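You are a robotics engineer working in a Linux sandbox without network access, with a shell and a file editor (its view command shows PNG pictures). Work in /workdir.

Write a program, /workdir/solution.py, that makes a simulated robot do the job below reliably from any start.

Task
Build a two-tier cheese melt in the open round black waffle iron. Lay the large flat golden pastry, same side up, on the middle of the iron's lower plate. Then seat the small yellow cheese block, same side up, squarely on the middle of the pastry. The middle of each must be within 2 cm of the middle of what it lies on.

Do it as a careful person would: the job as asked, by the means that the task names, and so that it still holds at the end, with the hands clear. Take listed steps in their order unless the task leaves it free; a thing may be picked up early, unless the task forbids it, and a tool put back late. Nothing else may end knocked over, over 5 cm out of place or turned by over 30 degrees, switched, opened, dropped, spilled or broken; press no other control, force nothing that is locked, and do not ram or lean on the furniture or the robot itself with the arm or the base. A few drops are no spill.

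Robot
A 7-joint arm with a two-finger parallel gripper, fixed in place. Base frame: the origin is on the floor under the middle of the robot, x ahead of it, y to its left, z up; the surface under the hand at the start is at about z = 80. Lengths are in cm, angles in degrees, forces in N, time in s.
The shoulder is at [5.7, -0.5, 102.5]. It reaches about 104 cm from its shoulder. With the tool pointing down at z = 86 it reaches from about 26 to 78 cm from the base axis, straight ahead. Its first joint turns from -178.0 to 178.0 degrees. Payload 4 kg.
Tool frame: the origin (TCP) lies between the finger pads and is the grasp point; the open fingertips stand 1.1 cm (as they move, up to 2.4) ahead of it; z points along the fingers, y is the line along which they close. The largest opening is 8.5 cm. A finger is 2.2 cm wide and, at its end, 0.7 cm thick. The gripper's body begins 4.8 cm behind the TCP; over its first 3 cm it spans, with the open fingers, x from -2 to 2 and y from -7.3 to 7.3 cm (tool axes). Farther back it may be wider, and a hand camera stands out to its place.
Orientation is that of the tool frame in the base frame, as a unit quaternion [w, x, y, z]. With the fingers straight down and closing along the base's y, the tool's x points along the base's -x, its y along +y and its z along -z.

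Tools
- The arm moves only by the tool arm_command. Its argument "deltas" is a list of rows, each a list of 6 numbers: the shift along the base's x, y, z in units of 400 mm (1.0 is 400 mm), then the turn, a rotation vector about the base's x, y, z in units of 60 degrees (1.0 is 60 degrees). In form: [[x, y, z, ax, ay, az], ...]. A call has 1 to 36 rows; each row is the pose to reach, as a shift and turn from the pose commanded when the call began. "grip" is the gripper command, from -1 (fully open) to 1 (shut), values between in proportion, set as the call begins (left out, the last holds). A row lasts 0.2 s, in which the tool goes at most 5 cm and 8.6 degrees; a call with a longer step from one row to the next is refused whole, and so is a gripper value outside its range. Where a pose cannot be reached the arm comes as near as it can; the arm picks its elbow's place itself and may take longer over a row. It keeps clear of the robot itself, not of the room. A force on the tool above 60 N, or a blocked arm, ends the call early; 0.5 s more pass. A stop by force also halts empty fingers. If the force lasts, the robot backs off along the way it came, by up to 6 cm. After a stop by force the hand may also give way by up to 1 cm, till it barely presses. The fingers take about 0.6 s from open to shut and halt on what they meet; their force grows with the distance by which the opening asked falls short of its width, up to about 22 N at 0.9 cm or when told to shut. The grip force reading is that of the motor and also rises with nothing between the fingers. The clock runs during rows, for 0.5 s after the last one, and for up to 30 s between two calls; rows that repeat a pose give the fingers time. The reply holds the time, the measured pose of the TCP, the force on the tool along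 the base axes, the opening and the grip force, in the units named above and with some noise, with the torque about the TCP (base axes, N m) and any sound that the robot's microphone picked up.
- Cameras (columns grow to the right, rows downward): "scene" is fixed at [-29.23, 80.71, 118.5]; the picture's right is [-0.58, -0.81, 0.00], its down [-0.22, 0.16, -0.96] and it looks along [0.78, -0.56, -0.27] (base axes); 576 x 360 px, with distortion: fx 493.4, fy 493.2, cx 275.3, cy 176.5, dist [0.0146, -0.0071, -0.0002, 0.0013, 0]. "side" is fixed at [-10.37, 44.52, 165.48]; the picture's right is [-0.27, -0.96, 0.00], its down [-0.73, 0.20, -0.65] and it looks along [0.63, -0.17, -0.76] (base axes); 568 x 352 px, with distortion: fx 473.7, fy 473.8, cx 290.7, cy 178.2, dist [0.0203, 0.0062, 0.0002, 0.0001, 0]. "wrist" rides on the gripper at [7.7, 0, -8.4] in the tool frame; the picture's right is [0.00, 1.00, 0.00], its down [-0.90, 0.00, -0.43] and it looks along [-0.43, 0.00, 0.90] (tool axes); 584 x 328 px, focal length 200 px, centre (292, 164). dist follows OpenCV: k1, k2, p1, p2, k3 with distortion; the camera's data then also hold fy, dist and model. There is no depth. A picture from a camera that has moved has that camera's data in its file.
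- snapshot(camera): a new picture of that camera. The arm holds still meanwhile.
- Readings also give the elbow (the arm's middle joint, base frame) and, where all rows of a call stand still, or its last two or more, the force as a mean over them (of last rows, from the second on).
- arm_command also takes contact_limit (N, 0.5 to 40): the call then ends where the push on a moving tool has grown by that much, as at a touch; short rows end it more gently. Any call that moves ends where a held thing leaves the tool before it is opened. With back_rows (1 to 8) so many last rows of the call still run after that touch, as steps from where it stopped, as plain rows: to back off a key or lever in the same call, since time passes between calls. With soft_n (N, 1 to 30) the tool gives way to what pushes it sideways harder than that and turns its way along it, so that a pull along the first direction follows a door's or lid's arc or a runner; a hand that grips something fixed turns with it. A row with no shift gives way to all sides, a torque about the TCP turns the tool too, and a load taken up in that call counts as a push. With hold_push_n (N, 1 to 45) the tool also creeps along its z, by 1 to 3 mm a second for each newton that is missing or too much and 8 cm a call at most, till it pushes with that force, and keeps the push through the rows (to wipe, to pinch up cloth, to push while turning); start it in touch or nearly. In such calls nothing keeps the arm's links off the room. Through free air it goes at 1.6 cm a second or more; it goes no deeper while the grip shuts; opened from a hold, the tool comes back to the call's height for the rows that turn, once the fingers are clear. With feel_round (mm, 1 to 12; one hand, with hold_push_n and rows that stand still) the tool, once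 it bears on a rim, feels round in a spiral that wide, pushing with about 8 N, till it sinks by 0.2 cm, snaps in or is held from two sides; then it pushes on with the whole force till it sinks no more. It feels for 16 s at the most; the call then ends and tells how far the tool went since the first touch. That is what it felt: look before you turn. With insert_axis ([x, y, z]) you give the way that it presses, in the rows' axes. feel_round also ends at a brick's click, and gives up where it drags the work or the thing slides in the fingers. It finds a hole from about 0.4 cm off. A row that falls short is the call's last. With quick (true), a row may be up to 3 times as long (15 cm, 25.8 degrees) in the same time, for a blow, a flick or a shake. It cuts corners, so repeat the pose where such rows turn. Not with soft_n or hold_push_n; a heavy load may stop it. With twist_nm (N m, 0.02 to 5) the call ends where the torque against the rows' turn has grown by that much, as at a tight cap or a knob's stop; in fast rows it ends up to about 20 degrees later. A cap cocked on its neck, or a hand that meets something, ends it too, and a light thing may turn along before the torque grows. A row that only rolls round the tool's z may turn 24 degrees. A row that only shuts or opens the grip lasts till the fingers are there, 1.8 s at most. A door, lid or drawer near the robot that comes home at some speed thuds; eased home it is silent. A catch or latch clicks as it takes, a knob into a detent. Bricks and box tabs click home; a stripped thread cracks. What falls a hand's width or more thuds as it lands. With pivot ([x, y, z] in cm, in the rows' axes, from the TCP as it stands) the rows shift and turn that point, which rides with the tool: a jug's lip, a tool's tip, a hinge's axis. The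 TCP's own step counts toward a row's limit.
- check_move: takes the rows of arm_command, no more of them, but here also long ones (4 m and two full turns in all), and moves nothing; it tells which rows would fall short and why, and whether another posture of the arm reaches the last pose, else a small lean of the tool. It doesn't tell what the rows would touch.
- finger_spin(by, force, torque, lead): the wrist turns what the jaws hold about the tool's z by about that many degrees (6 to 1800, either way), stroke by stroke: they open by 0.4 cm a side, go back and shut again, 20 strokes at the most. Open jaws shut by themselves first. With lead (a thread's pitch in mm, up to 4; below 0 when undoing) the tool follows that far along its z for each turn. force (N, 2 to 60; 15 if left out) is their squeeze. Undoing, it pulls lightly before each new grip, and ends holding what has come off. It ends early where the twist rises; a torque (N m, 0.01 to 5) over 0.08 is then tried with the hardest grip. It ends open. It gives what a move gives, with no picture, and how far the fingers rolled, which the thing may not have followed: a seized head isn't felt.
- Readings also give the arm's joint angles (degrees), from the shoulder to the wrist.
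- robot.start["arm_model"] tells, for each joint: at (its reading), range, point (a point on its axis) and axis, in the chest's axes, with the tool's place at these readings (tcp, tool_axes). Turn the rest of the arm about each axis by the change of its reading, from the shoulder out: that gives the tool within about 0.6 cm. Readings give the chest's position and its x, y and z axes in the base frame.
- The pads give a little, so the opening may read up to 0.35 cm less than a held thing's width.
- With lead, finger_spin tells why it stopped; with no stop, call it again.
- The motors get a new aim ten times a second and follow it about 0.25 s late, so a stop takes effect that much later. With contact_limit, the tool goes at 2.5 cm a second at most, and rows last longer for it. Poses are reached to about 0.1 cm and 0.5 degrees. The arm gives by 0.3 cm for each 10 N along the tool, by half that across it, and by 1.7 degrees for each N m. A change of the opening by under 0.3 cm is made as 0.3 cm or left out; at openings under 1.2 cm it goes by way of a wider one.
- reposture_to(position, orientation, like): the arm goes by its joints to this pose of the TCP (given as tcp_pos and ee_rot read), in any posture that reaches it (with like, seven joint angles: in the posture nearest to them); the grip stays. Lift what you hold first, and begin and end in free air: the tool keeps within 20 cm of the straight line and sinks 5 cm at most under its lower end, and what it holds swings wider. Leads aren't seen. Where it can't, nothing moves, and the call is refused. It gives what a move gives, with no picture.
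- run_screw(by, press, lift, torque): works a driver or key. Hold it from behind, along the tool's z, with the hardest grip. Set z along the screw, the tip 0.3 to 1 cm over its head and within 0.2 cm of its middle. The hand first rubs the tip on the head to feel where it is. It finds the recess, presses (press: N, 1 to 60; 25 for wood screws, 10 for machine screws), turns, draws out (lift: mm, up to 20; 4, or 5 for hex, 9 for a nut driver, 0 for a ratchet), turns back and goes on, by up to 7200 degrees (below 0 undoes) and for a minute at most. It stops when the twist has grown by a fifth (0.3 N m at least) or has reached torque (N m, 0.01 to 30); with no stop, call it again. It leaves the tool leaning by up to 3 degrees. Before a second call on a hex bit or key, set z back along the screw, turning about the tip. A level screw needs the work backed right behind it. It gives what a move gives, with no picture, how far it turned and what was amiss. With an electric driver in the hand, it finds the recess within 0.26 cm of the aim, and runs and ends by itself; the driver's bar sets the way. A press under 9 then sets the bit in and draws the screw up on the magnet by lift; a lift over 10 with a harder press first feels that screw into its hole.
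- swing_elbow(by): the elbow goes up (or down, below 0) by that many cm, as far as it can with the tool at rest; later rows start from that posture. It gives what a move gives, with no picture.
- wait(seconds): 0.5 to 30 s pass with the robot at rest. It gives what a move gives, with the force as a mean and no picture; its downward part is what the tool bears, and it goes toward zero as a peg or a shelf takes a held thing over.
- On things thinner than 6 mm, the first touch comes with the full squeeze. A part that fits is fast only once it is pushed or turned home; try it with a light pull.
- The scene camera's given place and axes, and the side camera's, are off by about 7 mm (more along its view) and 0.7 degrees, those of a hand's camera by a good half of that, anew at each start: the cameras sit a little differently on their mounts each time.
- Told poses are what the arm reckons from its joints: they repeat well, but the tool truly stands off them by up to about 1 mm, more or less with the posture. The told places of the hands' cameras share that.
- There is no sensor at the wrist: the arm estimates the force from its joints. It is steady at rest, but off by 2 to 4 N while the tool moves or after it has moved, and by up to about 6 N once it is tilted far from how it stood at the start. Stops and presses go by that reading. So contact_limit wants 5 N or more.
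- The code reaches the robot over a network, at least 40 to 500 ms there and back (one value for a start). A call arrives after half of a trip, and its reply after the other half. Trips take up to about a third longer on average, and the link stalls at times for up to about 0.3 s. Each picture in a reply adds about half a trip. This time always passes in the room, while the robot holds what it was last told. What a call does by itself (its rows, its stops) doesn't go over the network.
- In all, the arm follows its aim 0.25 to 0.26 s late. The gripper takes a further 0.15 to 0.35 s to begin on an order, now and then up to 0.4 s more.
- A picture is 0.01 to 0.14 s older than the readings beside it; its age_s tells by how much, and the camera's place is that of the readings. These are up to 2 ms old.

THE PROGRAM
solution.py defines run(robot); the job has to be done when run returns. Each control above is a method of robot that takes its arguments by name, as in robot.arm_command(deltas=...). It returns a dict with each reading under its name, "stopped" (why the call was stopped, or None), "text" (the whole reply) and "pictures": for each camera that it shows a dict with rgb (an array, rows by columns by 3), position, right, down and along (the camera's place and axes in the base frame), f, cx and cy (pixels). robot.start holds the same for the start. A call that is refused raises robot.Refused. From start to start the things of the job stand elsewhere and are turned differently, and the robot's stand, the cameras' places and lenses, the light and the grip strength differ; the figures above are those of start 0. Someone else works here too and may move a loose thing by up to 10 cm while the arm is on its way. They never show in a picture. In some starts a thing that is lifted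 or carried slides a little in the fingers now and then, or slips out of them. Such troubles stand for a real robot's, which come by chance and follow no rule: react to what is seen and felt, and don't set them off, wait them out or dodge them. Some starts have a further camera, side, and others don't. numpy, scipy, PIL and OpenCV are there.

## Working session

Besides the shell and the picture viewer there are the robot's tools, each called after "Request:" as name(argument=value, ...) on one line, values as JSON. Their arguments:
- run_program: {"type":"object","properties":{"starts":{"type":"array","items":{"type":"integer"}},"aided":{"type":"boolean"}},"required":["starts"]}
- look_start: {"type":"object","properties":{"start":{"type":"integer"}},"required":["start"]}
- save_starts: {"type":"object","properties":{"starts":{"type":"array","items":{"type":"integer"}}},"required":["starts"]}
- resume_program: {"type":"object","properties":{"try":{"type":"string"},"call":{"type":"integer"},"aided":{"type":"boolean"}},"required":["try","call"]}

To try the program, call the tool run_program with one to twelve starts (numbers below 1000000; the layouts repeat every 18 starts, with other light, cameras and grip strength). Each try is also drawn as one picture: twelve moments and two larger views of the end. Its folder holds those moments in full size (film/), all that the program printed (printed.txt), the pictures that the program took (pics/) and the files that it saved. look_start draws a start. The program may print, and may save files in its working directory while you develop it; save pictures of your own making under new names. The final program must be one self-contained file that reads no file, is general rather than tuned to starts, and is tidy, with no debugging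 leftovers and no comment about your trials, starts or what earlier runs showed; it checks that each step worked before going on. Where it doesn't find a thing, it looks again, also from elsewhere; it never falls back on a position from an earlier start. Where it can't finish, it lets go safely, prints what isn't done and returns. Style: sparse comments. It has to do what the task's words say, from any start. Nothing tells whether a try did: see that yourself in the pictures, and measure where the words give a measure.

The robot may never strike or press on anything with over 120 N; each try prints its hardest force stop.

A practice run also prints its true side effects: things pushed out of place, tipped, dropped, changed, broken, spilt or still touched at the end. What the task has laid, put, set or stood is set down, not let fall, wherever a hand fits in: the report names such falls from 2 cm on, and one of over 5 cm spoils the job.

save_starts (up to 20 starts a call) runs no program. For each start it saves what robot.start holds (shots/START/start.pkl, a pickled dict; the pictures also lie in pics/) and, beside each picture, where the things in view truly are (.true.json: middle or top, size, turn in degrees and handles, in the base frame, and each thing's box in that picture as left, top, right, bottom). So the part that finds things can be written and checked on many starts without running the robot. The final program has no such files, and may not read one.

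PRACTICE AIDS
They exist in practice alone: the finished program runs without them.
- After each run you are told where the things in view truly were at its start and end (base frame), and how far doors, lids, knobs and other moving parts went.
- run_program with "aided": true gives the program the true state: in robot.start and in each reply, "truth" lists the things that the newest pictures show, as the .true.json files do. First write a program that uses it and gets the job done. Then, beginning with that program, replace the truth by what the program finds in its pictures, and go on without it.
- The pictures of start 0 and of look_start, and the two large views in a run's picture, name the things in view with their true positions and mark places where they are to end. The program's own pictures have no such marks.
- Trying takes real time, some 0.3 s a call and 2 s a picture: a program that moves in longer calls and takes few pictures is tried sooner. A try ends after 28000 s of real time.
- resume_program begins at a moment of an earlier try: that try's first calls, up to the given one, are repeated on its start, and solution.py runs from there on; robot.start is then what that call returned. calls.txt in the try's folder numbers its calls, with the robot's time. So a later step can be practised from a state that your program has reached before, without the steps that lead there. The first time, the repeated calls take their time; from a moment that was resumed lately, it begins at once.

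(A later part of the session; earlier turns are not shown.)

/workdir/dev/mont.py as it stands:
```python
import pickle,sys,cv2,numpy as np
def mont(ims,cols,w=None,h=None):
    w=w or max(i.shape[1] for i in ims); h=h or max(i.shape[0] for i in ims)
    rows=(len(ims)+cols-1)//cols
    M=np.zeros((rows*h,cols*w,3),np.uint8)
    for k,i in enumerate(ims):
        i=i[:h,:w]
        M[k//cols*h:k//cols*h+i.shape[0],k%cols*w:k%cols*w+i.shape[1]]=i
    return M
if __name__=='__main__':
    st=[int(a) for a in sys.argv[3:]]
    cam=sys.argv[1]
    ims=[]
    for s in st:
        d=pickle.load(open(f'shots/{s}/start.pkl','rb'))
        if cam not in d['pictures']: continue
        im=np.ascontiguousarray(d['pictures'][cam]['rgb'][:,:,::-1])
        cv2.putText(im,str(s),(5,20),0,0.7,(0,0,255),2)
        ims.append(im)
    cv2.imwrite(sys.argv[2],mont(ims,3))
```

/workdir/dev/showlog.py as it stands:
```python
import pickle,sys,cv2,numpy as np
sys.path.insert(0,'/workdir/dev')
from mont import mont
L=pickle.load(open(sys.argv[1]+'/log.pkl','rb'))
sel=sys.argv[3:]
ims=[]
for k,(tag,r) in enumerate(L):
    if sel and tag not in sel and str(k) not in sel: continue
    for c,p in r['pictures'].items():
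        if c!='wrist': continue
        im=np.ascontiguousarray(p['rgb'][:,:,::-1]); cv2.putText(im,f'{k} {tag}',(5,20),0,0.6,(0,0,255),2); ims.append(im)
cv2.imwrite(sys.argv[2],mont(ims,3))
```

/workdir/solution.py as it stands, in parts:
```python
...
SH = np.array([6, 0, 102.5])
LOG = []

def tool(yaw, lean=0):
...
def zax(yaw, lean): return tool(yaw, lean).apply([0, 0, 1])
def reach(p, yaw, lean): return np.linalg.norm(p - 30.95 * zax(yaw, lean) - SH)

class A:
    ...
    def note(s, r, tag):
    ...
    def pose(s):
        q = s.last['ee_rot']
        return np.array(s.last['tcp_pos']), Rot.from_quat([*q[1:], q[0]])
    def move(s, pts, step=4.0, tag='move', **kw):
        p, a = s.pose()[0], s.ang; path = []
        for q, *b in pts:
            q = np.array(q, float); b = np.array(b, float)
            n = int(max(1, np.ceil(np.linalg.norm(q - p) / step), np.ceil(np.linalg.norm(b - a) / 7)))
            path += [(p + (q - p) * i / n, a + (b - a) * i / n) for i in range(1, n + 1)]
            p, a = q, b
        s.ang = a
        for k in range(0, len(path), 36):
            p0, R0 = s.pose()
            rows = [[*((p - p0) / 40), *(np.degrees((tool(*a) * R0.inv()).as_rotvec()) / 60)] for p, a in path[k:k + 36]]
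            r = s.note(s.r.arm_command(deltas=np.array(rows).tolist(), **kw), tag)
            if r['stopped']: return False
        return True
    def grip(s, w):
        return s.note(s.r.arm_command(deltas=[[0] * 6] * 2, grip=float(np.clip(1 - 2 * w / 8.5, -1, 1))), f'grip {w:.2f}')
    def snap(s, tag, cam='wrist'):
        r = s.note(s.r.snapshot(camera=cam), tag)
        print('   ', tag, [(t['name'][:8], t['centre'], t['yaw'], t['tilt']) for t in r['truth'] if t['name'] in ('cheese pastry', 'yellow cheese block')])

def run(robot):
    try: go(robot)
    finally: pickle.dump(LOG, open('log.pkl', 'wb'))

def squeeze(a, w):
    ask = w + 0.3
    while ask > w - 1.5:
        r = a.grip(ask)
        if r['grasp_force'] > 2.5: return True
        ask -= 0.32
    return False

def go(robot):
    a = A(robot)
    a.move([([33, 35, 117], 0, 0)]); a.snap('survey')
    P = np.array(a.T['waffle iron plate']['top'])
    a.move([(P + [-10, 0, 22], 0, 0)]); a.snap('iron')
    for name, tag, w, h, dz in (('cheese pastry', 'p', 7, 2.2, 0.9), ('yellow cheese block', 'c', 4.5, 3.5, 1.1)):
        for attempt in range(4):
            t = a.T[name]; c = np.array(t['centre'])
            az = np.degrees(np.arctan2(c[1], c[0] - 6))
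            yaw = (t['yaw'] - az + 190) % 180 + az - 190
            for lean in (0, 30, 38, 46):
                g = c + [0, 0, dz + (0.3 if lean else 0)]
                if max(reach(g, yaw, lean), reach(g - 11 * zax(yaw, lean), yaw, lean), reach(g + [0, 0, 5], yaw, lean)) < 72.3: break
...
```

```bash
cd /workdir; for s in 0 4; do echo == $s; grep -n "^grip\|held\|pdown\|pover\|pin\|pfront" -A0 runs/005_start$s/printed.txt | sed -E 's/\[[-0-9., ]{30,}\]//; s/, \(.yellow.*//' | cut -c1-130 | head -24; done; grep -h "look" runs/005_start4/printed.txt | cut -c1-150
python3 dev/showlog.py runs/005_start10 dev/a.png plook pin pheld; python3 dev/showlog.py runs/005_start0 dev/b.png pheld pfront pover pdown pplaced cfront cover cplaced end
python3 -c "
import cv2,numpy as np
cv2.imwrite('dev/a.png',np.vstack([cv2.imread('dev/a.png'),cv2.imread('dev/b.png')]))"
```

```text
== 0
11:    pin [('cheese p', [42.9, 62.6, 81.1], -90.0, 0)
12:grip 7.30 15.2 [42.86, 62.58, 82.28] F [-1.0, 1.4, 1.3] open 7.32 0.1   []
13:grip 6.98 16.2 [42.86, 62.58, 82.28] F [-1.0, 1.4, 1.3] open 6.99 0.0   []
14:grip 6.66 17.3 [42.89, 62.58, 82.3] F [-0.8, 1.3, 1.7] open 6.75 0.8   []
15:grip 6.34 18.5 [42.91, 62.57, 82.34] F [-0.8, 0.9, 2.3] open 6.45 1.5   []
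16:grip 6.02 20.0 [42.9, 62.55, 82.39] F [-0.7, 0.9, 2.3] open 6.15 2.9   []
--
18:    pheld [('cheese p', [42.9, 62.7, 85.5], -90.0, 0)
--
20:    pfront [('cheese p', [38.6, 26.5, 88.2], -180.0, 1)
--
22:    pover [('cheese p', [58.6, 26.4, 88.0], -180.0, 1)
--
24:    pdown [('cheese p', [58.6, 26.4, 85.2], -180.0, 1)
25:grip 8.50 32.0 [58.52, 26.5, 86.58] F [-1.2, 2.1, 1.3] open 8.52 0.0   []
--
34:grip 4.80 47.9 [34.89, 22.69, 82.85] F [0.0, 1.4, 2.2] open 4.83 0.0   []
35:grip 4.48 49.4 [34.88, 22.69, 82.84] F [0.2, 1.3, 2.1] open 4.53 0.1   []
36:grip 4.16 50.9 [34.88, 22.69, 82.85] F [0.1, 1.4, 2.4] open 4.47 6.7   []
--
38:    cheld [('cheese p', [58.6, 26.4, 85.2], -180.0, 0)
--
45:grip 8.50 61.1 [58.65, 26.39, 89.21] F [-0.2, 1.2, 2.4] open 8.49 0.0   []
== 4
11:    pin [('cheese p', [46.5, 38.7, 81.1], -90.0, 0)
12:grip 7.30 16.9 [46.49, 38.64, 82.03] F [0.5, -1.7, 1.1] open 7.32 0.0   []
13:grip 6.98 18.7 [46.49, 38.64, 82.03] F [0.5, -1.7, 1.1] open 7.05 0.1   []
14:grip 6.66 20.0 [46.51, 38.66, 82.13] F [0.8, -2.1, 2.0] open 6.45 3.2   []
15:move 21.4 [46.47, 38.77, 86.38] F [0.4, -1.5, -0.5] open 6.67 0.6 stopped in row 3: the held thing left the tool; the commanded
16:    pheld [('cheese p', [46.5, 39.2, 81.1], -87.0, 0)
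17:grip 8.50 23.6 [46.47, 38.77, 86.39] F [0.0, -1.4, -0.2] open 8.48 0.1   []
--
25:    pin [('cheese p', [46.5, 39.2, 81.1], -87.0, 0)
26:grip 7.30 36.1 [46.54, 39.19, 82.0] F [1.3, -0.4, 1.0] open 7.29 0.1   []
27:grip 6.98 37.9 [46.54, 39.2, 82.0] F [1.3, -0.4, 1.1] open 6.99 0.0   []
28:grip 6.66 39.1 [46.55, 39.21, 82.01] F [1.2, -0.4, 1.6] open 6.72 0.7   []
29:grip 6.34 40.9 [46.56, 39.21, 81.99] F [1.5, -0.9, 1.8] open 6.37 1.6   []
30:grip 6.02 42.6 [46.57, 39.22, 82.02] F [1.6, -0.8, 1.8] open 6.16 2.4   []
31:grip 5.70 44.0 [46.59, 39.22, 82.02] F [1.1, -1.1, 3.7] open 5.83 5.2   []
--
33:    pheld [('cheese p', [46.4, 39.2, 85.5], -86.0, 0)
--
35:    pfront [('cheese p', [48.5, 21.5, 88.1], 1.0, 0)
--
37:    pover [('cheese p', [68.4, 21.6, 88.1], 1.0, 1)
--
39:    pdown [('cheese p', [68.5, 21.6, 85.3], 1.0, 0)
40:grip 8.50 58.4 [68.54, 21.57, 86.29] F [1.4, -1.6, 0.8] open 8.53 0.1   []
    plook [('cheese p', [46.5, 38.7, 81.1], -90.0, 0), ('yellow c', [37.7, 16.4, 81.7], -179.0, 0)]
    plook [('cheese p', [46.5, 39.2, 81.1], -87.0, 0), ('yellow c', [37.7, 16.4, 81.7], -179.0, 0)]
    clook [('cheese p', [68.5, 21.7, 85.2], 1.0, 0), ('yellow c', [37.7, 16.4, 81.7], -179.0, 0)]
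```

View /workdir/dev/a.png

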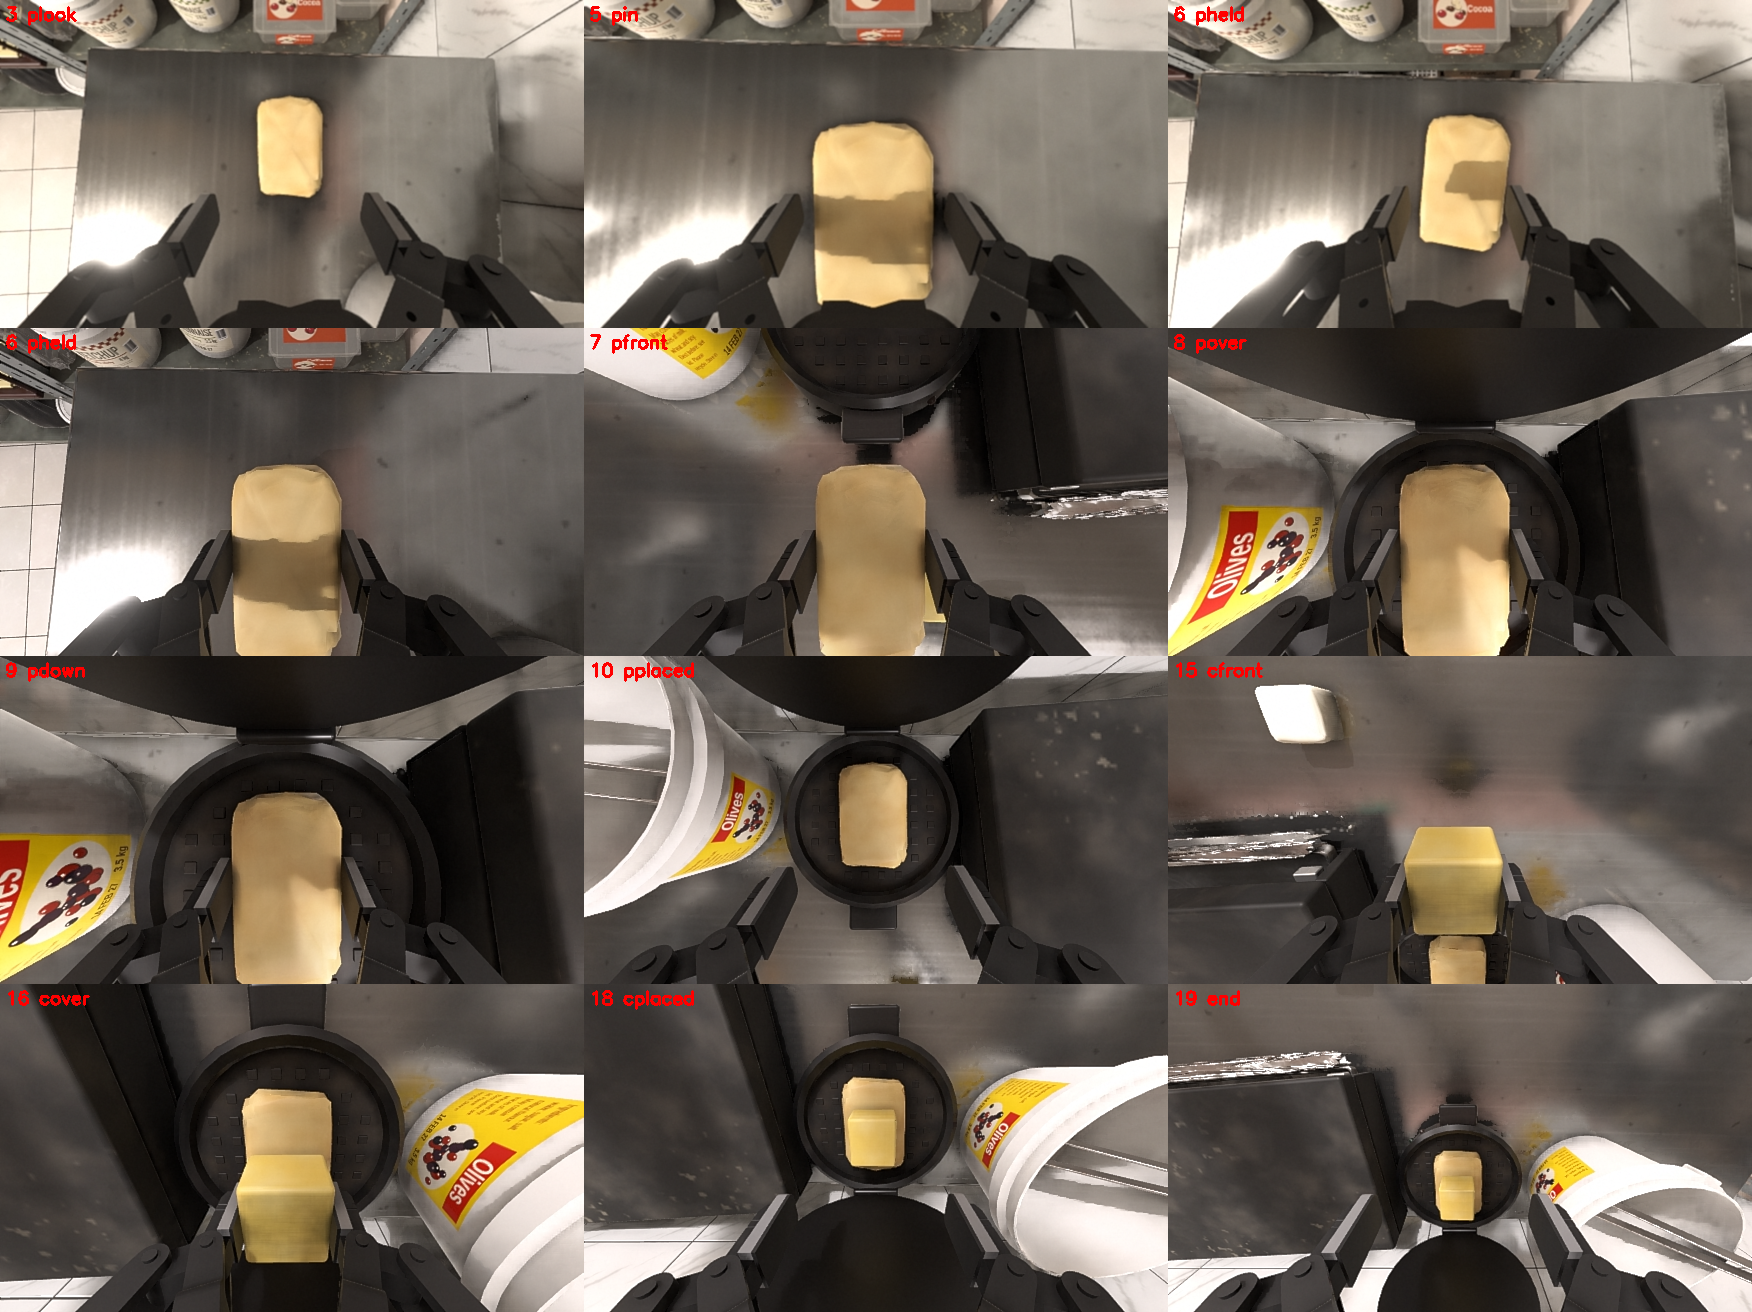

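```bash
cd /workdir; cp solution.py dev/collect1.py; python3 - <<'E'
s=open('solution.py').read()
i=s.index('def run(robot)')
s=s[:i].replace("print(","log(").replace("LOG = []","LOG = []\ndef log(*a): print(*a, file=open('log.txt','a'))")+'''
def run(robot):
    a = A(robot)
    a.move([([33, 35, 110], 0, 0)])
    c = np.array(a.T['cheese pastry']['centre']); yaw, lean = -90, 30
    g = c + [0, 0, 1.2]; z = zax(yaw, lean)
    a.move([(g - 20 * z, yaw, lean), (g - 5 * z, yaw, lean)])
    for target in TARGETS:
        a.snap('look'); c = np.array(a.T['cheese pastry']['centre']); yaw = a.T['cheese pastry']['yaw']; g = c + [0, 0, 1.2]; z = zax(yaw, lean)
        a.move([(g - 5 * z, yaw, lean), (g, yaw, lean)], step=1); a.snap('in')
        ask = 6.7
        while ask > 3:
            a.grip(ask); r = a.note(robot.wait(seconds=0.5), 'wait')
            if r['grasp_force'] > target: break
            ask -= 0.31
        a.snap('shut')
        a.move([(g + [0, 0, 1.5], yaw, lean)], step=0.5); a.snap('held')
        a.move([(g + [-4, -4, 1.5], yaw, lean), (g + [0, 0, 1.5], yaw, lean)], step=2); a.snap('held')
        a.move([(g, yaw, lean)], step=0.5); a.grip(8.5)
        a.move([(g - 5 * z, yaw, lean)], step=2)
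    a.snap('end')
    pickle.dump(LOG, open('log.pkl', 'wb'))
TARGETS = (5, 9, 16)
'''
open('solution.py','w').write(s)
E
```

```text
(no output)
```

Request:
run_program(starts=[10], aided=true)

```text
start 10: the program ran to its end; ended at 114 s after 86 calls; force stops 0; side effects: cheese pastry broken; picture: runs/006_start10/film.png
truly, at the start (base frame, cm): cheese pastry middle [52.2, 61.6, 81.1], turned -90.0 degrees; waffle iron plate top [63.5, 21.5, 84.1], turned -90.0 degrees; yellow cheese block middle [34.4, 28.0, 81.7], turned -97.0 degrees; white cheese piece middle [35.0, 9.0, 81.5], turned -90.0 degrees
truly, at the end (base frame, cm): cheese pastry middle [52.5, 62.3, 81.1], turned -87.0 degrees; waffle iron plate top [63.5, 21.5, 84.1], turned -90.0 degrees; yellow cheese block middle [34.4, 28.0, 81.7], turned -97.0 degrees; olive tongs arm middle [64.7, 43.5, 88.8], turned to -0.0 degrees (shut 0.0, open 7.0); olive tongs middle [66.6, 45.4, 90.7], turned -85.0 degrees; olives pail middle [66.0, 41.8, 87.5], turned -28.0 degrees; waffle iron middle [62.9, 21.5, 83.0], turned -90.0 degrees; waffle iron lid middle [72.9, 21.5, 95.5], turned to 84.0 degrees (shut 0.0, open 84.0)
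truly, parts that move: olive tongs arm turns from 0 (shut) to 7 (open) degrees: -0 at the start, -0 to -0 on the way, -0 at the end; waffle iron lid turns from 0 (shut) to 84 (open) degrees: 84 at the start, 84 to 84 on the way, 84 at the end
```

```bash
cd /workdir; d=$(ls -d runs/*start10 | tail -1); sed -E 's/\[[-0-9., ]{30,}\]//; s/, \(.yellow.*//; s/\[.mean.*//' $d/log.txt | grep -v "^grip [0-7]" | cut -c1-110; python3 dev/showlog.py $d dev/a.png in shut
```

```text
start 0.0 [16.97, 42.78, 103.79] F [0.0, 0.0, 0.0] open 8.5 0.0   []
move 1.6 [33.05, 34.95, 110.01] F [-0.6, 2.0, -1.8] open 8.5 0.1   []
move 6.2 [52.11, 59.14, 86.6] F [0.1, -0.2, -0.5] open 8.5 0.0   []
    look [('cheese p', [52.2, 61.6, 81.1], -90.0, 0)
move 8.7 [52.25, 61.69, 82.32] F [2.0, 1.5, 0.0] open 8.5 0.0   []
    in [('cheese p', [52.2, 61.6, 81.1], -90.0, 0)
wait 12.0 [52.27, 61.61, 82.29] F [0.2, 0.4, -0.6] open 6.75 0.8   []
wait 15.5 [52.28, 61.6, 82.31] F [-0.1, 1.0, -1.6] open 6.44 1.4   []
wait 18.2 [52.29, 61.59, 82.34] F [0.0, 0.8, -1.2] open 6.2 2.4   []
wait 20.9 [52.28, 61.6, 82.38] F [-0.9, 1.2, -0.7] open 5.97 4.6   []
wait 23.7 [52.3, 61.59, 82.4] F [0.2, 0.9, 1.0] open 5.66 6.2   []
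    shut [('cheese p', [52.3, 61.6, 81.1], -89.0, 0)
move 25.4 [52.17, 61.65, 83.81] F [-0.2, -0.1, -1.9] open 5.85 0.2   []
    held [('cheese p', [52.2, 61.7, 82.0], -89.0, 10)
move 27.9 [52.17, 61.54, 83.69] F [0.1, 0.8, -1.6] open 5.66 6.4   []
    held [('cheese p', [52.2, 61.6, 81.9], -89.0, 7)
move 29.7 [52.24, 61.68, 82.7] F [-1.1, -1.4, 5.5] open 5.66 6.4   []
grip 8.50 31.8 [52.23, 61.68, 82.69] F [-0.2, -0.2, 1.8] open 8.5 0.1   []
move 33.3 [52.23, 59.01, 86.3] F [0.3, 0.3, -1.1] open 8.5 0.0   []
    look [('cheese p', [52.3, 61.7, 81.1], -89.0, 0)
move 35.9 [52.23, 61.75, 82.23] F [1.3, -0.3, 0.7] open 8.5 0.0   []
    in [('cheese p', [52.3, 61.7, 81.1], -89.0, 0)
wait 39.2 [52.27, 61.7, 82.26] F [1.4, -0.2, 1.0] open 6.75 0.7   []
wait 42.8 [52.26, 61.66, 82.25] F [0.8, 0.3, 1.4] open 6.44 1.2   []
wait 45.7 [52.25, 61.64, 82.27] F [0.5, -0.6, -0.1] open 6.12 2.6   []
wait 48.4 [52.26, 61.65, 82.27] F [0.8, -0.2, -0.2] open 5.93 3.5   []
wait 51.2 [52.28, 61.65, 82.31] F [1.3, -0.5, 1.5] open 5.66 6.4   []
wait 54.1 [52.32, 61.65, 82.36] F [0.6, -0.2, 1.3] open 5.34 7.3   []
wait 57.1 [52.33, 61.64, 82.41] F [0.0, -0.3, 2.2] open 5.11 8.6   []
wait 59.9 [52.36, 61.67, 82.45] F [0.3, 0.0, 3.3] open 4.8 9.7   []
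    shut [('cheese p', [52.3, 62.0, 81.1], -88.0, 1)
move 61.8 [52.19, 61.65, 83.51] F [-0.1, 0.7, -1.5] open 4.8 8.4   []
    held [('cheese p', [52.2, 62.0, 82.2], -88.0, 1)
move 64.1 [52.24, 61.76, 83.75] F [0.6, 0.6, -1.4] open 4.8 7.5   []
    held [('cheese p', [52.3, 62.0, 82.0], -87.0, 10)
move 65.8 [52.37, 61.74, 82.77] F [-0.5, 0.7, 4.3] open 4.84 8.3   []
grip 8.50 67.5 [52.4, 61.67, 82.37] F [0.1, 0.1, -0.5] open 8.46 0.1   []
move 68.8 [52.27, 59.21, 86.67] F [1.1, 0.3, 0.8] open 8.46 0.0   []
    look [('cheese p', [52.4, 62.0, 81.1], -88.0, 0)
move 71.4 [52.43, 62.03, 82.29] F [1.1, -0.9, -0.4] open 8.46 0.1   []
    in [('cheese p', [52.4, 62.0, 81.1], -88.0, 0)
wait 74.7 [52.43, 62.03, 82.28] F [0.9, -1.6, -0.5] open 6.67 0.1   []
wait 77.1 [52.44, 62.03, 82.28] F [0.8, -1.5, -0.6] open 6.4 0.0   []
wait 80.0 [52.43, 62.03, 82.28] F [0.8, -1.5, -0.4] open 6.12 0.0   []
wait 82.4 [52.45, 62.02, 82.3] F [1.2, -1.5, -0.1] open 5.85 0.2   []
wait 85.2 [52.43, 62.02, 82.34] F [0.3, -1.3, 1.2] open 5.54 1.6   []
wait 88.0 [52.42, 62.01, 82.37] F [0.7, -1.5, 2.0] open 5.3 2.9   []
wait 90.6 [52.42, 62.0, 82.43] F [1.0, -1.0, 1.7] open 4.99 6.6   []
wait 93.4 [52.41, 61.99, 82.45] F [1.0, -1.1, 1.3] open 4.84 7.2   []
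wait 96.0 [52.4, 61.99, 82.5] F [0.8, -1.0, 2.5] open 4.56 10.7   []
wait 98.7 [52.39, 61.99, 82.53] F [0.8, -1.4, 2.5] open 4.33 11.2   []
wait 101.4 [52.41, 61.96, 82.56] F [0.1, -2.2, 3.1] open 4.02 12.5   []
wait 104.2 [52.43, 61.96, 82.58] F [0.3, -0.8, 3.0] open 3.67 13.1   []
    shut [('cheese p', [52.4, 62.1, 81.1], -87.0, 1)
move 106.0 [52.39, 62.02, 83.42] F [1.1, 0.4, -2.7] open 3.67 12.7   []
    held [('cheese p', [52.4, 62.1, 82.0], -87.0, 1)
move 108.3 [52.36, 62.04, 83.88] F [0.1, -0.1, -1.2] open 3.63 12.4   []
    held [('cheese p', [52.4, 62.2, 81.7], -86.0, 7)
move 110.3 [52.46, 62.12, 83.08] F [-1.1, -1.0, 6.5] open 3.67 13.2   []
grip 8.50 112.5 [52.48, 62.08, 83.07] F [0.6, -0.3, -0.9] open 8.5 0.0   []
move 113.8 [52.44, 59.43, 85.85] F [0.3, 0.4, -1.8] open 8.5 0.1   []
    end [('cheese p', [52.5, 62.3, 81.1], -87.0, 1)
```

```bash
cd /workdir; python3 - <<'E'
s=open('solution.py').read()
i=s.index('def run(robot)')
s=s[:i]+'''
def st(a, tag):
    t = a.T['cheese pastry']; p = np.array(a.last['tcp_pos'])
    log('ST', tag, a.last['time'], np.round(np.array(t['centre']) - p, 1), t['yaw'], t['tilt'], a.last['opening'], a.last['grasp_force'], a.last['contact_force'][2], (a.last['stopped'] or '')[:40])
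def run(robot):
    a = A(robot)
    a.move([([33, 35, 110], 0, 0)])
    c = np.array(a.T['cheese pastry']['centre'])
    for lean, back in ((30, 0), (30, 0.6), (0, 0)):
        c = np.array(a.T['cheese pastry']['centre']); yaw = a.T['cheese pastry']['yaw']; g = c + [0, -back, 1.2 if lean else 0.9]; z = zax(yaw, lean)
        if reach(g - 8 * z, yaw, lean) > 72.5 or reach(g, yaw, lean) > 72.5: continue
        log('ST ---', lean, back)
        a.move([(g - 8 * z, yaw, lean)]); a.snap('look')
        a.move([(g - 2 * z, yaw, lean), (g, yaw, lean), (g, yaw, lean)], step=1)
        for ask in (6.5, 6.15, 5.83, 5.52):
            r = a.grip(ask)
            if r['grasp_force'] > 4.4 and ask < 6: break
        st(a, 'shut')
        for tag, d, step in (('up', [0, 0, 1], .5), ('up', [0, 0, 2.5], .5), ('wait', None, 0), ('mv', [-4, -8, 2.5], 2), ('mv', [0, 0, 2.5], 2), ('wait', None, 0)):
            if d is None: a.note(robot.wait(seconds=2), 'wait')
            else: a.move([(g + d, yaw, lean)], step=step)
            st(a, tag)
        a.move([(g, yaw, lean)], step=0.5, contact_limit=5); a.grip(8.5)
        a.move([(g - 8 * z, yaw, lean)], step=2)
'''
open('solution.py','w').write(s)
E
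```

```text
(no output)
```

Request:
run_program(starts=[0,22,10,28], aided=true)

```text
start 0: the program ran to its end; ended at 56 s after 33 calls; force stops 0; side effects: none; picture: runs/007_start0/film.png
truly, at the start (base frame, cm): cheese pastry middle [42.9, 62.6, 81.1], turned -90.0 degrees; waffle iron plate top [58.5, 26.5, 84.1], turned -90.0 degrees; yellow cheese block middle [34.9, 22.7, 81.7], turned -2.0 degrees; party grill middle [56.5, -4.0, 84.6], turned -86.0 degrees; grill tray middle [52.2, -4.1, 82.2], slid to 0.0 (shut 0.0, open 19.0); waffle iron lid middle [67.9, 26.5, 95.5], turned to 84.0 degrees (shut 0.0, open 84.0); white cheese piece middle [30.0, 14.0, 81.5], turned -90.0 degrees; waffle iron middle [57.9, 26.5, 83.0], turned -90.0 degrees; olive tongs arm middle [59.7, 48.5, 88.8], turned to -0.0 degrees (shut 0.0, open 7.0); olives pail middle [61.0, 46.8, 87.5], turned -28.0 degrees
truly, at the end (base frame, cm): cheese pastry middle [43.0, 62.9, 81.1], turned -89.0 degrees; waffle iron plate top [58.5, 26.5, 84.1], turned -90.0 degrees; yellow cheese block middle [34.9, 22.7, 81.7], turned -2.0 degrees; olive tongs arm middle [59.7, 48.5, 88.8], turned to -0.0 degrees (shut 0.0, open 7.0); olive tongs middle [61.6, 50.4, 90.7], turned -85.0 degrees; olives pail middle [61.0, 46.8, 87.5], turned -28.0 degrees; waffle iron middle [57.9, 26.5, 83.0], turned -90.0 degrees; waffle iron lid middle [67.9, 26.5, 95.5], turned to 84.0 degrees (shut 0.0, open 84.0)
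truly, parts that move: grill tray slides from 0 (shut) to 190 (open) mm: 0 at the start, 0 to 0 on the way, 0 at the end; waffle iron lid turns from 0 (shut) to 84 (open) degrees: 84 at the start, 84 to 84 on the way, 84 at the end; olive tongs arm turns from 0 (shut) to 7 (open) degrees: -0 at the start, -0 to -0 on the way, -0 at the end

start 22: the program ran to its end; ended at 82 s after 47 calls; force stops 0; side effects: none; picture: runs/007_start22/film.png
truly, at the start (base frame, cm): cheese pastry middle [46.5, 38.7, 81.1], turned -90.0 degrees; waffle iron plate top [68.5, 21.5, 84.1], turned -90.0 degrees; yellow cheese block middle [37.7, 16.4, 81.7], turned -179.0 degrees; white cheese piece middle [40.0, 9.0, 81.5], turned -90.0 degrees; waffle iron middle [67.9, 21.5, 83.0], turned -90.0 degrees; waffle iron lid middle [77.9, 21.5, 95.5], turned to 84.0 degrees (shut 0.0, open 84.0); olive tongs arm middle [69.7, 43.5, 88.8], turned to -0.0 degrees (shut 0.0, open 7.0); olives pail middle [71.0, 41.8, 87.5], turned -28.0 degrees; olive tongs middle [71.6, 45.4, 90.7], turned -85.0 degrees
truly, at the end (base frame, cm): cheese pastry middle [47.3, 46.5, 81.1], turned -89.0 degrees; waffle iron plate top [68.5, 21.5, 84.1], turned -90.0 degrees; yellow cheese block middle [37.7, 16.4, 81.7], turned -179.0 degrees; olive tongs arm middle [69.7, 43.5, 88.8], turned to -0.0 degrees (shut 0.0, open 7.0); olives pail middle [71.0, 41.8, 87.5], turned -28.0 degrees; olive tongs middle [71.6, 45.4, 90.7], turned -85.0 degrees; waffle iron middle [67.9, 21.5, 83.0], turned -90.0 degrees; white cheese piece middle [40.0, 9.0, 81.5], turned -90.0 degrees; waffle iron lid middle [77.9, 21.5, 95.5], turned to 84.0 degrees (shut 0.0, open 84.0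)
truly, parts that move: waffle iron lid turns from 0 (shut) to 84 (open) degrees: 84 at the start, 84 to 84 on the way, 84 at the end; olive tongs arm turns from 0 (shut) to 7 (open) degrees: -0 at the start, -0 to -0 on the way, -0 at the end; grill tray slides from 0 (shut) to 190 (open) mm: 0 at the start, 0 to 0 on the way, 0 at the end

start 10: the program ran to its end; ended at 63 s after 33 calls; force stops 0; side effects: none; picture: runs/007_start10/film.png
truly, at the start (base frame, cm): cheese pastry middle [52.2, 61.6, 81.1], turned -90.0 degrees; waffle iron plate top [63.5, 21.5, 84.1], turned -90.0 degrees; yellow cheese block middle [34.4, 28.0, 81.7], turned -97.0 degrees; white cheese piece middle [35.0, 9.0, 81.5], turned -90.0 degrees
truly, at the end (base frame, cm): cheese pastry middle [52.3, 61.9, 81.1], turned -87.0 degrees; waffle iron plate top [63.5, 21.5, 84.1], turned -90.0 degrees; yellow cheese block middle [34.4, 28.0, 81.7], turned -97.0 degrees; olive tongs arm middle [64.7, 43.5, 88.8], turned to -0.0 degrees (shut 0.0, open 7.0); olive tongs middle [66.6, 45.4, 90.7], turned -85.0 degrees; olives pail middle [66.0, 41.8, 87.5], turned -28.0 degrees; waffle iron middle [62.9, 21.5, 83.0], turned -90.0 degrees; waffle iron lid middle [72.9, 21.5, 95.5], turned to 84.0 degrees (shut 0.0, open 84.0)
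truly, parts that move: olive tongs arm turns from 0 (shut) to 7 (open) degrees: -0 at the start, -0 to -0 on the way, -0 at the end; waffle iron lid turns from 0 (shut) to 84 (open) degrees: 84 at the start, 84 to 84 on the way, 84 at the end

start 28: the program ran to its end; ended at 64 s after 31 calls; force stops 0; side effects: none; picture: runs/007_start28/film.png
truly, at the start (base frame, cm): cheese pastry middle [52.2, 61.6, 81.1], turned -90.0 degrees; waffle iron plate top [63.5, 21.5, 84.1], turned -90.0 degrees; yellow cheese block middle [34.4, 28.0, 81.7], turned -97.0 degrees; white cheese piece middle [35.0, 9.0, 81.5], turned -90.0 degrees
truly, at the end (base frame, cm): cheese pastry middle [52.0, 62.3, 81.1], turned -89.0 degrees; waffle iron plate top [63.5, 21.5, 84.1], turned -90.0 degrees; yellow cheese block middle [34.4, 28.0, 81.7], turned -97.0 degrees; olive tongs middle [66.6, 45.4, 90.7], turned -85.0 degrees; olive tongs arm middle [64.7, 43.5, 88.8], turned to -0.0 degrees (shut 0.0, open 7.0); olives pail middle [66.0, 41.8, 87.5], turned -28.0 degrees; waffle iron middle [62.8, 21.5, 83.0], turned -90.0 degrees; waffle iron lid middle [72.9, 21.5, 95.5], turned to 84.0 degrees (shut 0.0, open 84.0)
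truly, parts that move: olive tongs arm turns from 0 (shut) to 7 (open) degrees: -0 at the start, -0 to -0 on the way, -0 at the end; waffle iron lid turns from 0 (shut) to 84 (open) degrees: 84 at the start, 84 to 84 on the way, 84 at the end; pail handle turns from 0 (shut) to 234 (open) degrees: -0 at the start, -0 to -0 on the way, -0 at the end
```

```bash
cd /workdir; for d in runs/007*; do echo $d; grep ^ST $d/log.txt; done
```

```text
runs/007_start0
ST --- 30 0
ST shut 13.8 [ 0.   0.1 -1.3] -90.0 0 5.79 5.4 4.5 
ST up 14.8 [ 0.   0.1 -1.3] -90.0 0 5.79 5.1 -1.2 
ST up 16.2 [ 0.   0.1 -1.4] -90.0 0 5.79 4.4 -1.8 
ST wait 18.8 [ 0.   0.1 -1.3] -90.0 0 5.79 4.8 -1.9 
ST mv 20.5 [ 0.   0.1 -1.4] -90.0 0 5.79 5.3 -0.3 
ST mv 22.8 [ 0.   0.  -1.3] -90.0 1 5.79 4.4 -0.7 
ST wait 25.5 [ 0.   0.1 -1.4] -90.0 1 5.79 4.4 -0.4 
ST --- 30 0.6
ST shut 40.1 [ 0.1  0.7 -1.2] -90.0 0 5.79 4.6 2.1 
ST up 41.1 [ 0.   0.8 -1.2] -90.0 0 5.79 4.7 -0.8 
ST up 42.6 [ 0.   0.8 -1.3] -90.0 1 5.79 4.3 -1.6 
ST wait 45.2 [ 0.1  0.8 -1.2] -90.0 1 5.79 4.3 -1.7 
ST mv 46.8 [-0.   0.7 -1.2] -90.0 0 5.79 5.1 0.6 
ST mv 48.4 [ 0.   0.8 -1.2] -90.0 1 5.79 4.4 -0.5 
ST wait 51.1 [ 0.   0.8 -1.3] -90.0 1 5.79 4.6 -0.3 
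runs/007_start10
ST --- 30 0
ST shut 16.1 [ 0.1 -0.  -1.2] -89.0 0 5.77 5.9 2.5 
ST up 17.9 [ 0.   0.  -1.2] -89.0 1 5.73 5.2 -2.3 
ST up 20.1 [ 0.   0.  -1.2] -89.0 0 5.73 6.0 -2.3 
ST wait 22.8 [ 0.  -0.  -1.2] -89.0 0 5.73 5.3 -2.5 
ST mv 24.6 [-0.   0.  -1.2] -89.0 0 5.73 5.4 -1.1 
ST mv 26.3 [ 0.  -0.  -1.3] -89.0 1 5.73 5.5 -0.1 
ST wait 29.1 [ 0.  -0.  -1.3] -89.0 2 5.73 5.4 -0.6 
ST --- 30 0.6
ST shut 44.2 [-0.   0.8 -1.2] -89.0 0 5.73 5.6 -0.7 
ST up 45.3 [-0.   0.8 -1.2] -89.0 0 5.73 5.3 -0.7 
ST up 46.9 [-0.   0.8 -1.2] -89.0 1 5.73 5.1 -1.7 
ST wait 49.6 [-0.   0.7 -1.2] -89.0 1 5.73 5.6 -1.8 
ST mv 52.1 [ 0.   0.8 -1.6] -87.0 9 5.73 5.8 -0.8 
ST mv 54.0 [ 0.   0.8 -1.7] -87.0 9 5.73 5.4 0.3 
ST wait 56.7 [ 0.   0.8 -1.7] -87.0 9 5.73 5.6 -0.4 
runs/007_start22
ST --- 30 0
ST shut 14.9 [ 0.7  7.7 -1.2] -90.0 0 5.52 0.0 -0.3 
ST up 16.2 [ 0.6  7.8 -2.2] -90.0 0 5.52 0.2 0.0 
ST up 17.6 [ 0.8  7.8 -3.7] -90.0 0 5.52 0.1 0.4 
ST wait 20.3 [ 0.7  7.8 -3.7] -90.0 0 5.52 0.2 0.4 
ST mv 22.0 [ 4.7 15.8 -3.7] -90.0 0 5.52 0.1 2.3 
ST mv 23.8 [ 0.7  7.8 -3.7] -90.0 0 5.52 0.2 0.6 
ST wait 26.5 [ 0.7  7.8 -3.7] -90.0 0 5.52 0.0 0.6 
ST --- 30 0.6
ST shut 39.5 [ 0.   0.7 -1.3] -89.0 0 5.84 4.5 2.8 
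ST up 40.6 [ 0.   0.7 -1.3] -89.0 0 5.84 3.8 -1.3 
ST up 42.1 [ 0.   0.6 -1.3] -89.0 0 5.84 4.5 -1.3 
ST wait 44.7 [ 0.1  0.6 -1.3] -89.0 0 5.84 3.7 -2.0 
ST mv 46.4 [ 0.   0.7 -1.3] -89.0 1 5.84 4.1 -0.4 
ST mv 48.0 [ 0.   0.7 -1.4] -89.0 1 5.84 4.4 -1.0 
ST wait 50.7 [ 0.1  0.7 -1.3] -89.0 1 5.84 3.8 -0.8 
ST --- 0 0
ST shut 65.5 [ 0.   0.1 -1. ] -89.0 0 5.88 4.5 2.5 
ST up 66.6 [ 0.  0. -1.] -89.0 1 5.88 4.2 -0.4 
ST up 68.1 [ 0.   0.  -1.4] -89.0 10 6.12 10.7 -2.4 
ST wait 70.7 [ 0.   0.  -1.5] -89.0 10 5.84 4.3 -1.6 
ST mv 72.4 [ 0.   0.  -1.5] -88.0 10 5.84 4.0 0.1 
ST mv 74.1 [ 0.   0.  -1.6] -88.0 12 5.84 4.1 0.4 
ST wait 76.7 [ 0.   0.  -1.7] -88.0 12 5.84 3.4 0.0 
runs/007_start28
ST --- 30 0
ST shut 14.3 [-0.1  0.2 -1.2] -88.0 0 5.77 4.6 1.6 
ST up 15.8 [-0.1  0.2 -1.2] -88.0 0 5.77 4.4 -3.1 
ST up 17.7 [-0.   0.2 -1.2] -89.0 0 5.77 3.9 -2.8 
ST wait 20.8 [-0.   0.2 -1.2] -89.0 0 5.77 4.1 -2.8 
ST mv 22.7 [-0.1  0.2 -1.4] -89.0 7 5.77 4.6 -0.9 
ST mv 24.8 [-0.1  0.2 -1.4] -89.0 7 5.77 3.9 -0.1 
ST wait 27.8 [-0.1  0.2 -1.5] -89.0 7 5.77 4.5 -0.2 
ST --- 30 0.6
ST shut 44.6 [-0.1  0.9 -1.2] -88.0 0 5.92 5.9 1.7 stopped in row 1: the held thing left th
ST up 45.6 [-0.1  1.1 -1.5] -88.0 0 5.83 0.6 -1.0 stopped in row 2: the held thing left th
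ST up 47.6 [-0.1  1.  -1.5] -88.0 0 5.95 3.2 -2.1 
ST wait 50.6 [-0.1  1.  -1.4] -88.0 0 5.95 2.5 -2.0 
ST mv 52.6 [-0.   1.  -1.5] -88.0 0 5.95 2.6 -1.3 
ST mv 54.5 [-0.1  1.  -2.1] -90.0 17 5.95 2.0 -1.4 
ST wait 57.5 [-0.1  1.  -2.1] -90.0 18 5.95 2.6 -1.5 
```

```bash
cd /workdir; python3 - <<'E'
s=open('dev/collect1.py').read()
s=s.replace("print(","log(").replace("LOG = []","LOG = []\ndef log(*a): print(*a, file=open('log.txt','a'))")
s=s.replace("            if r['stopped']: return False","""            if r['stopped']:
                M = s.pose()[1].as_matrix(); y = np.degrees(np.arctan2(-M[0, 1], M[1, 1]))
                s.ang = np.array([(y + 250) % 360 - 250, np.degrees(np.arccos(np.clip(-M[2, 2], -1, 1)))])
                return 'changed' in r['stopped']""")
i=s.index('def squeeze'); j=s.index('def go(')
s=s[:i]+'''def squeeze(a, w):
    for ask in ((6.5, 6.19, 5.88, 5.57, 5.26) if w > 6 else (4.7, 4.2, 3.9)):
        r = a.grip(ask)
        if r['grasp_force'] > 4.6: return True
    return False

'''+s[j:]
s=s.replace("            a.grip(8.5)\n","            if not ok: log('LOST', tag, a.note(robot.wait(seconds=1), 'wait')['grasp_force'])\n            a.grip(8.5)\n")
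open('solution.py','w').write(s); open('dev/collect2.py','w').write(s)
E
```

```text
(no output)
```

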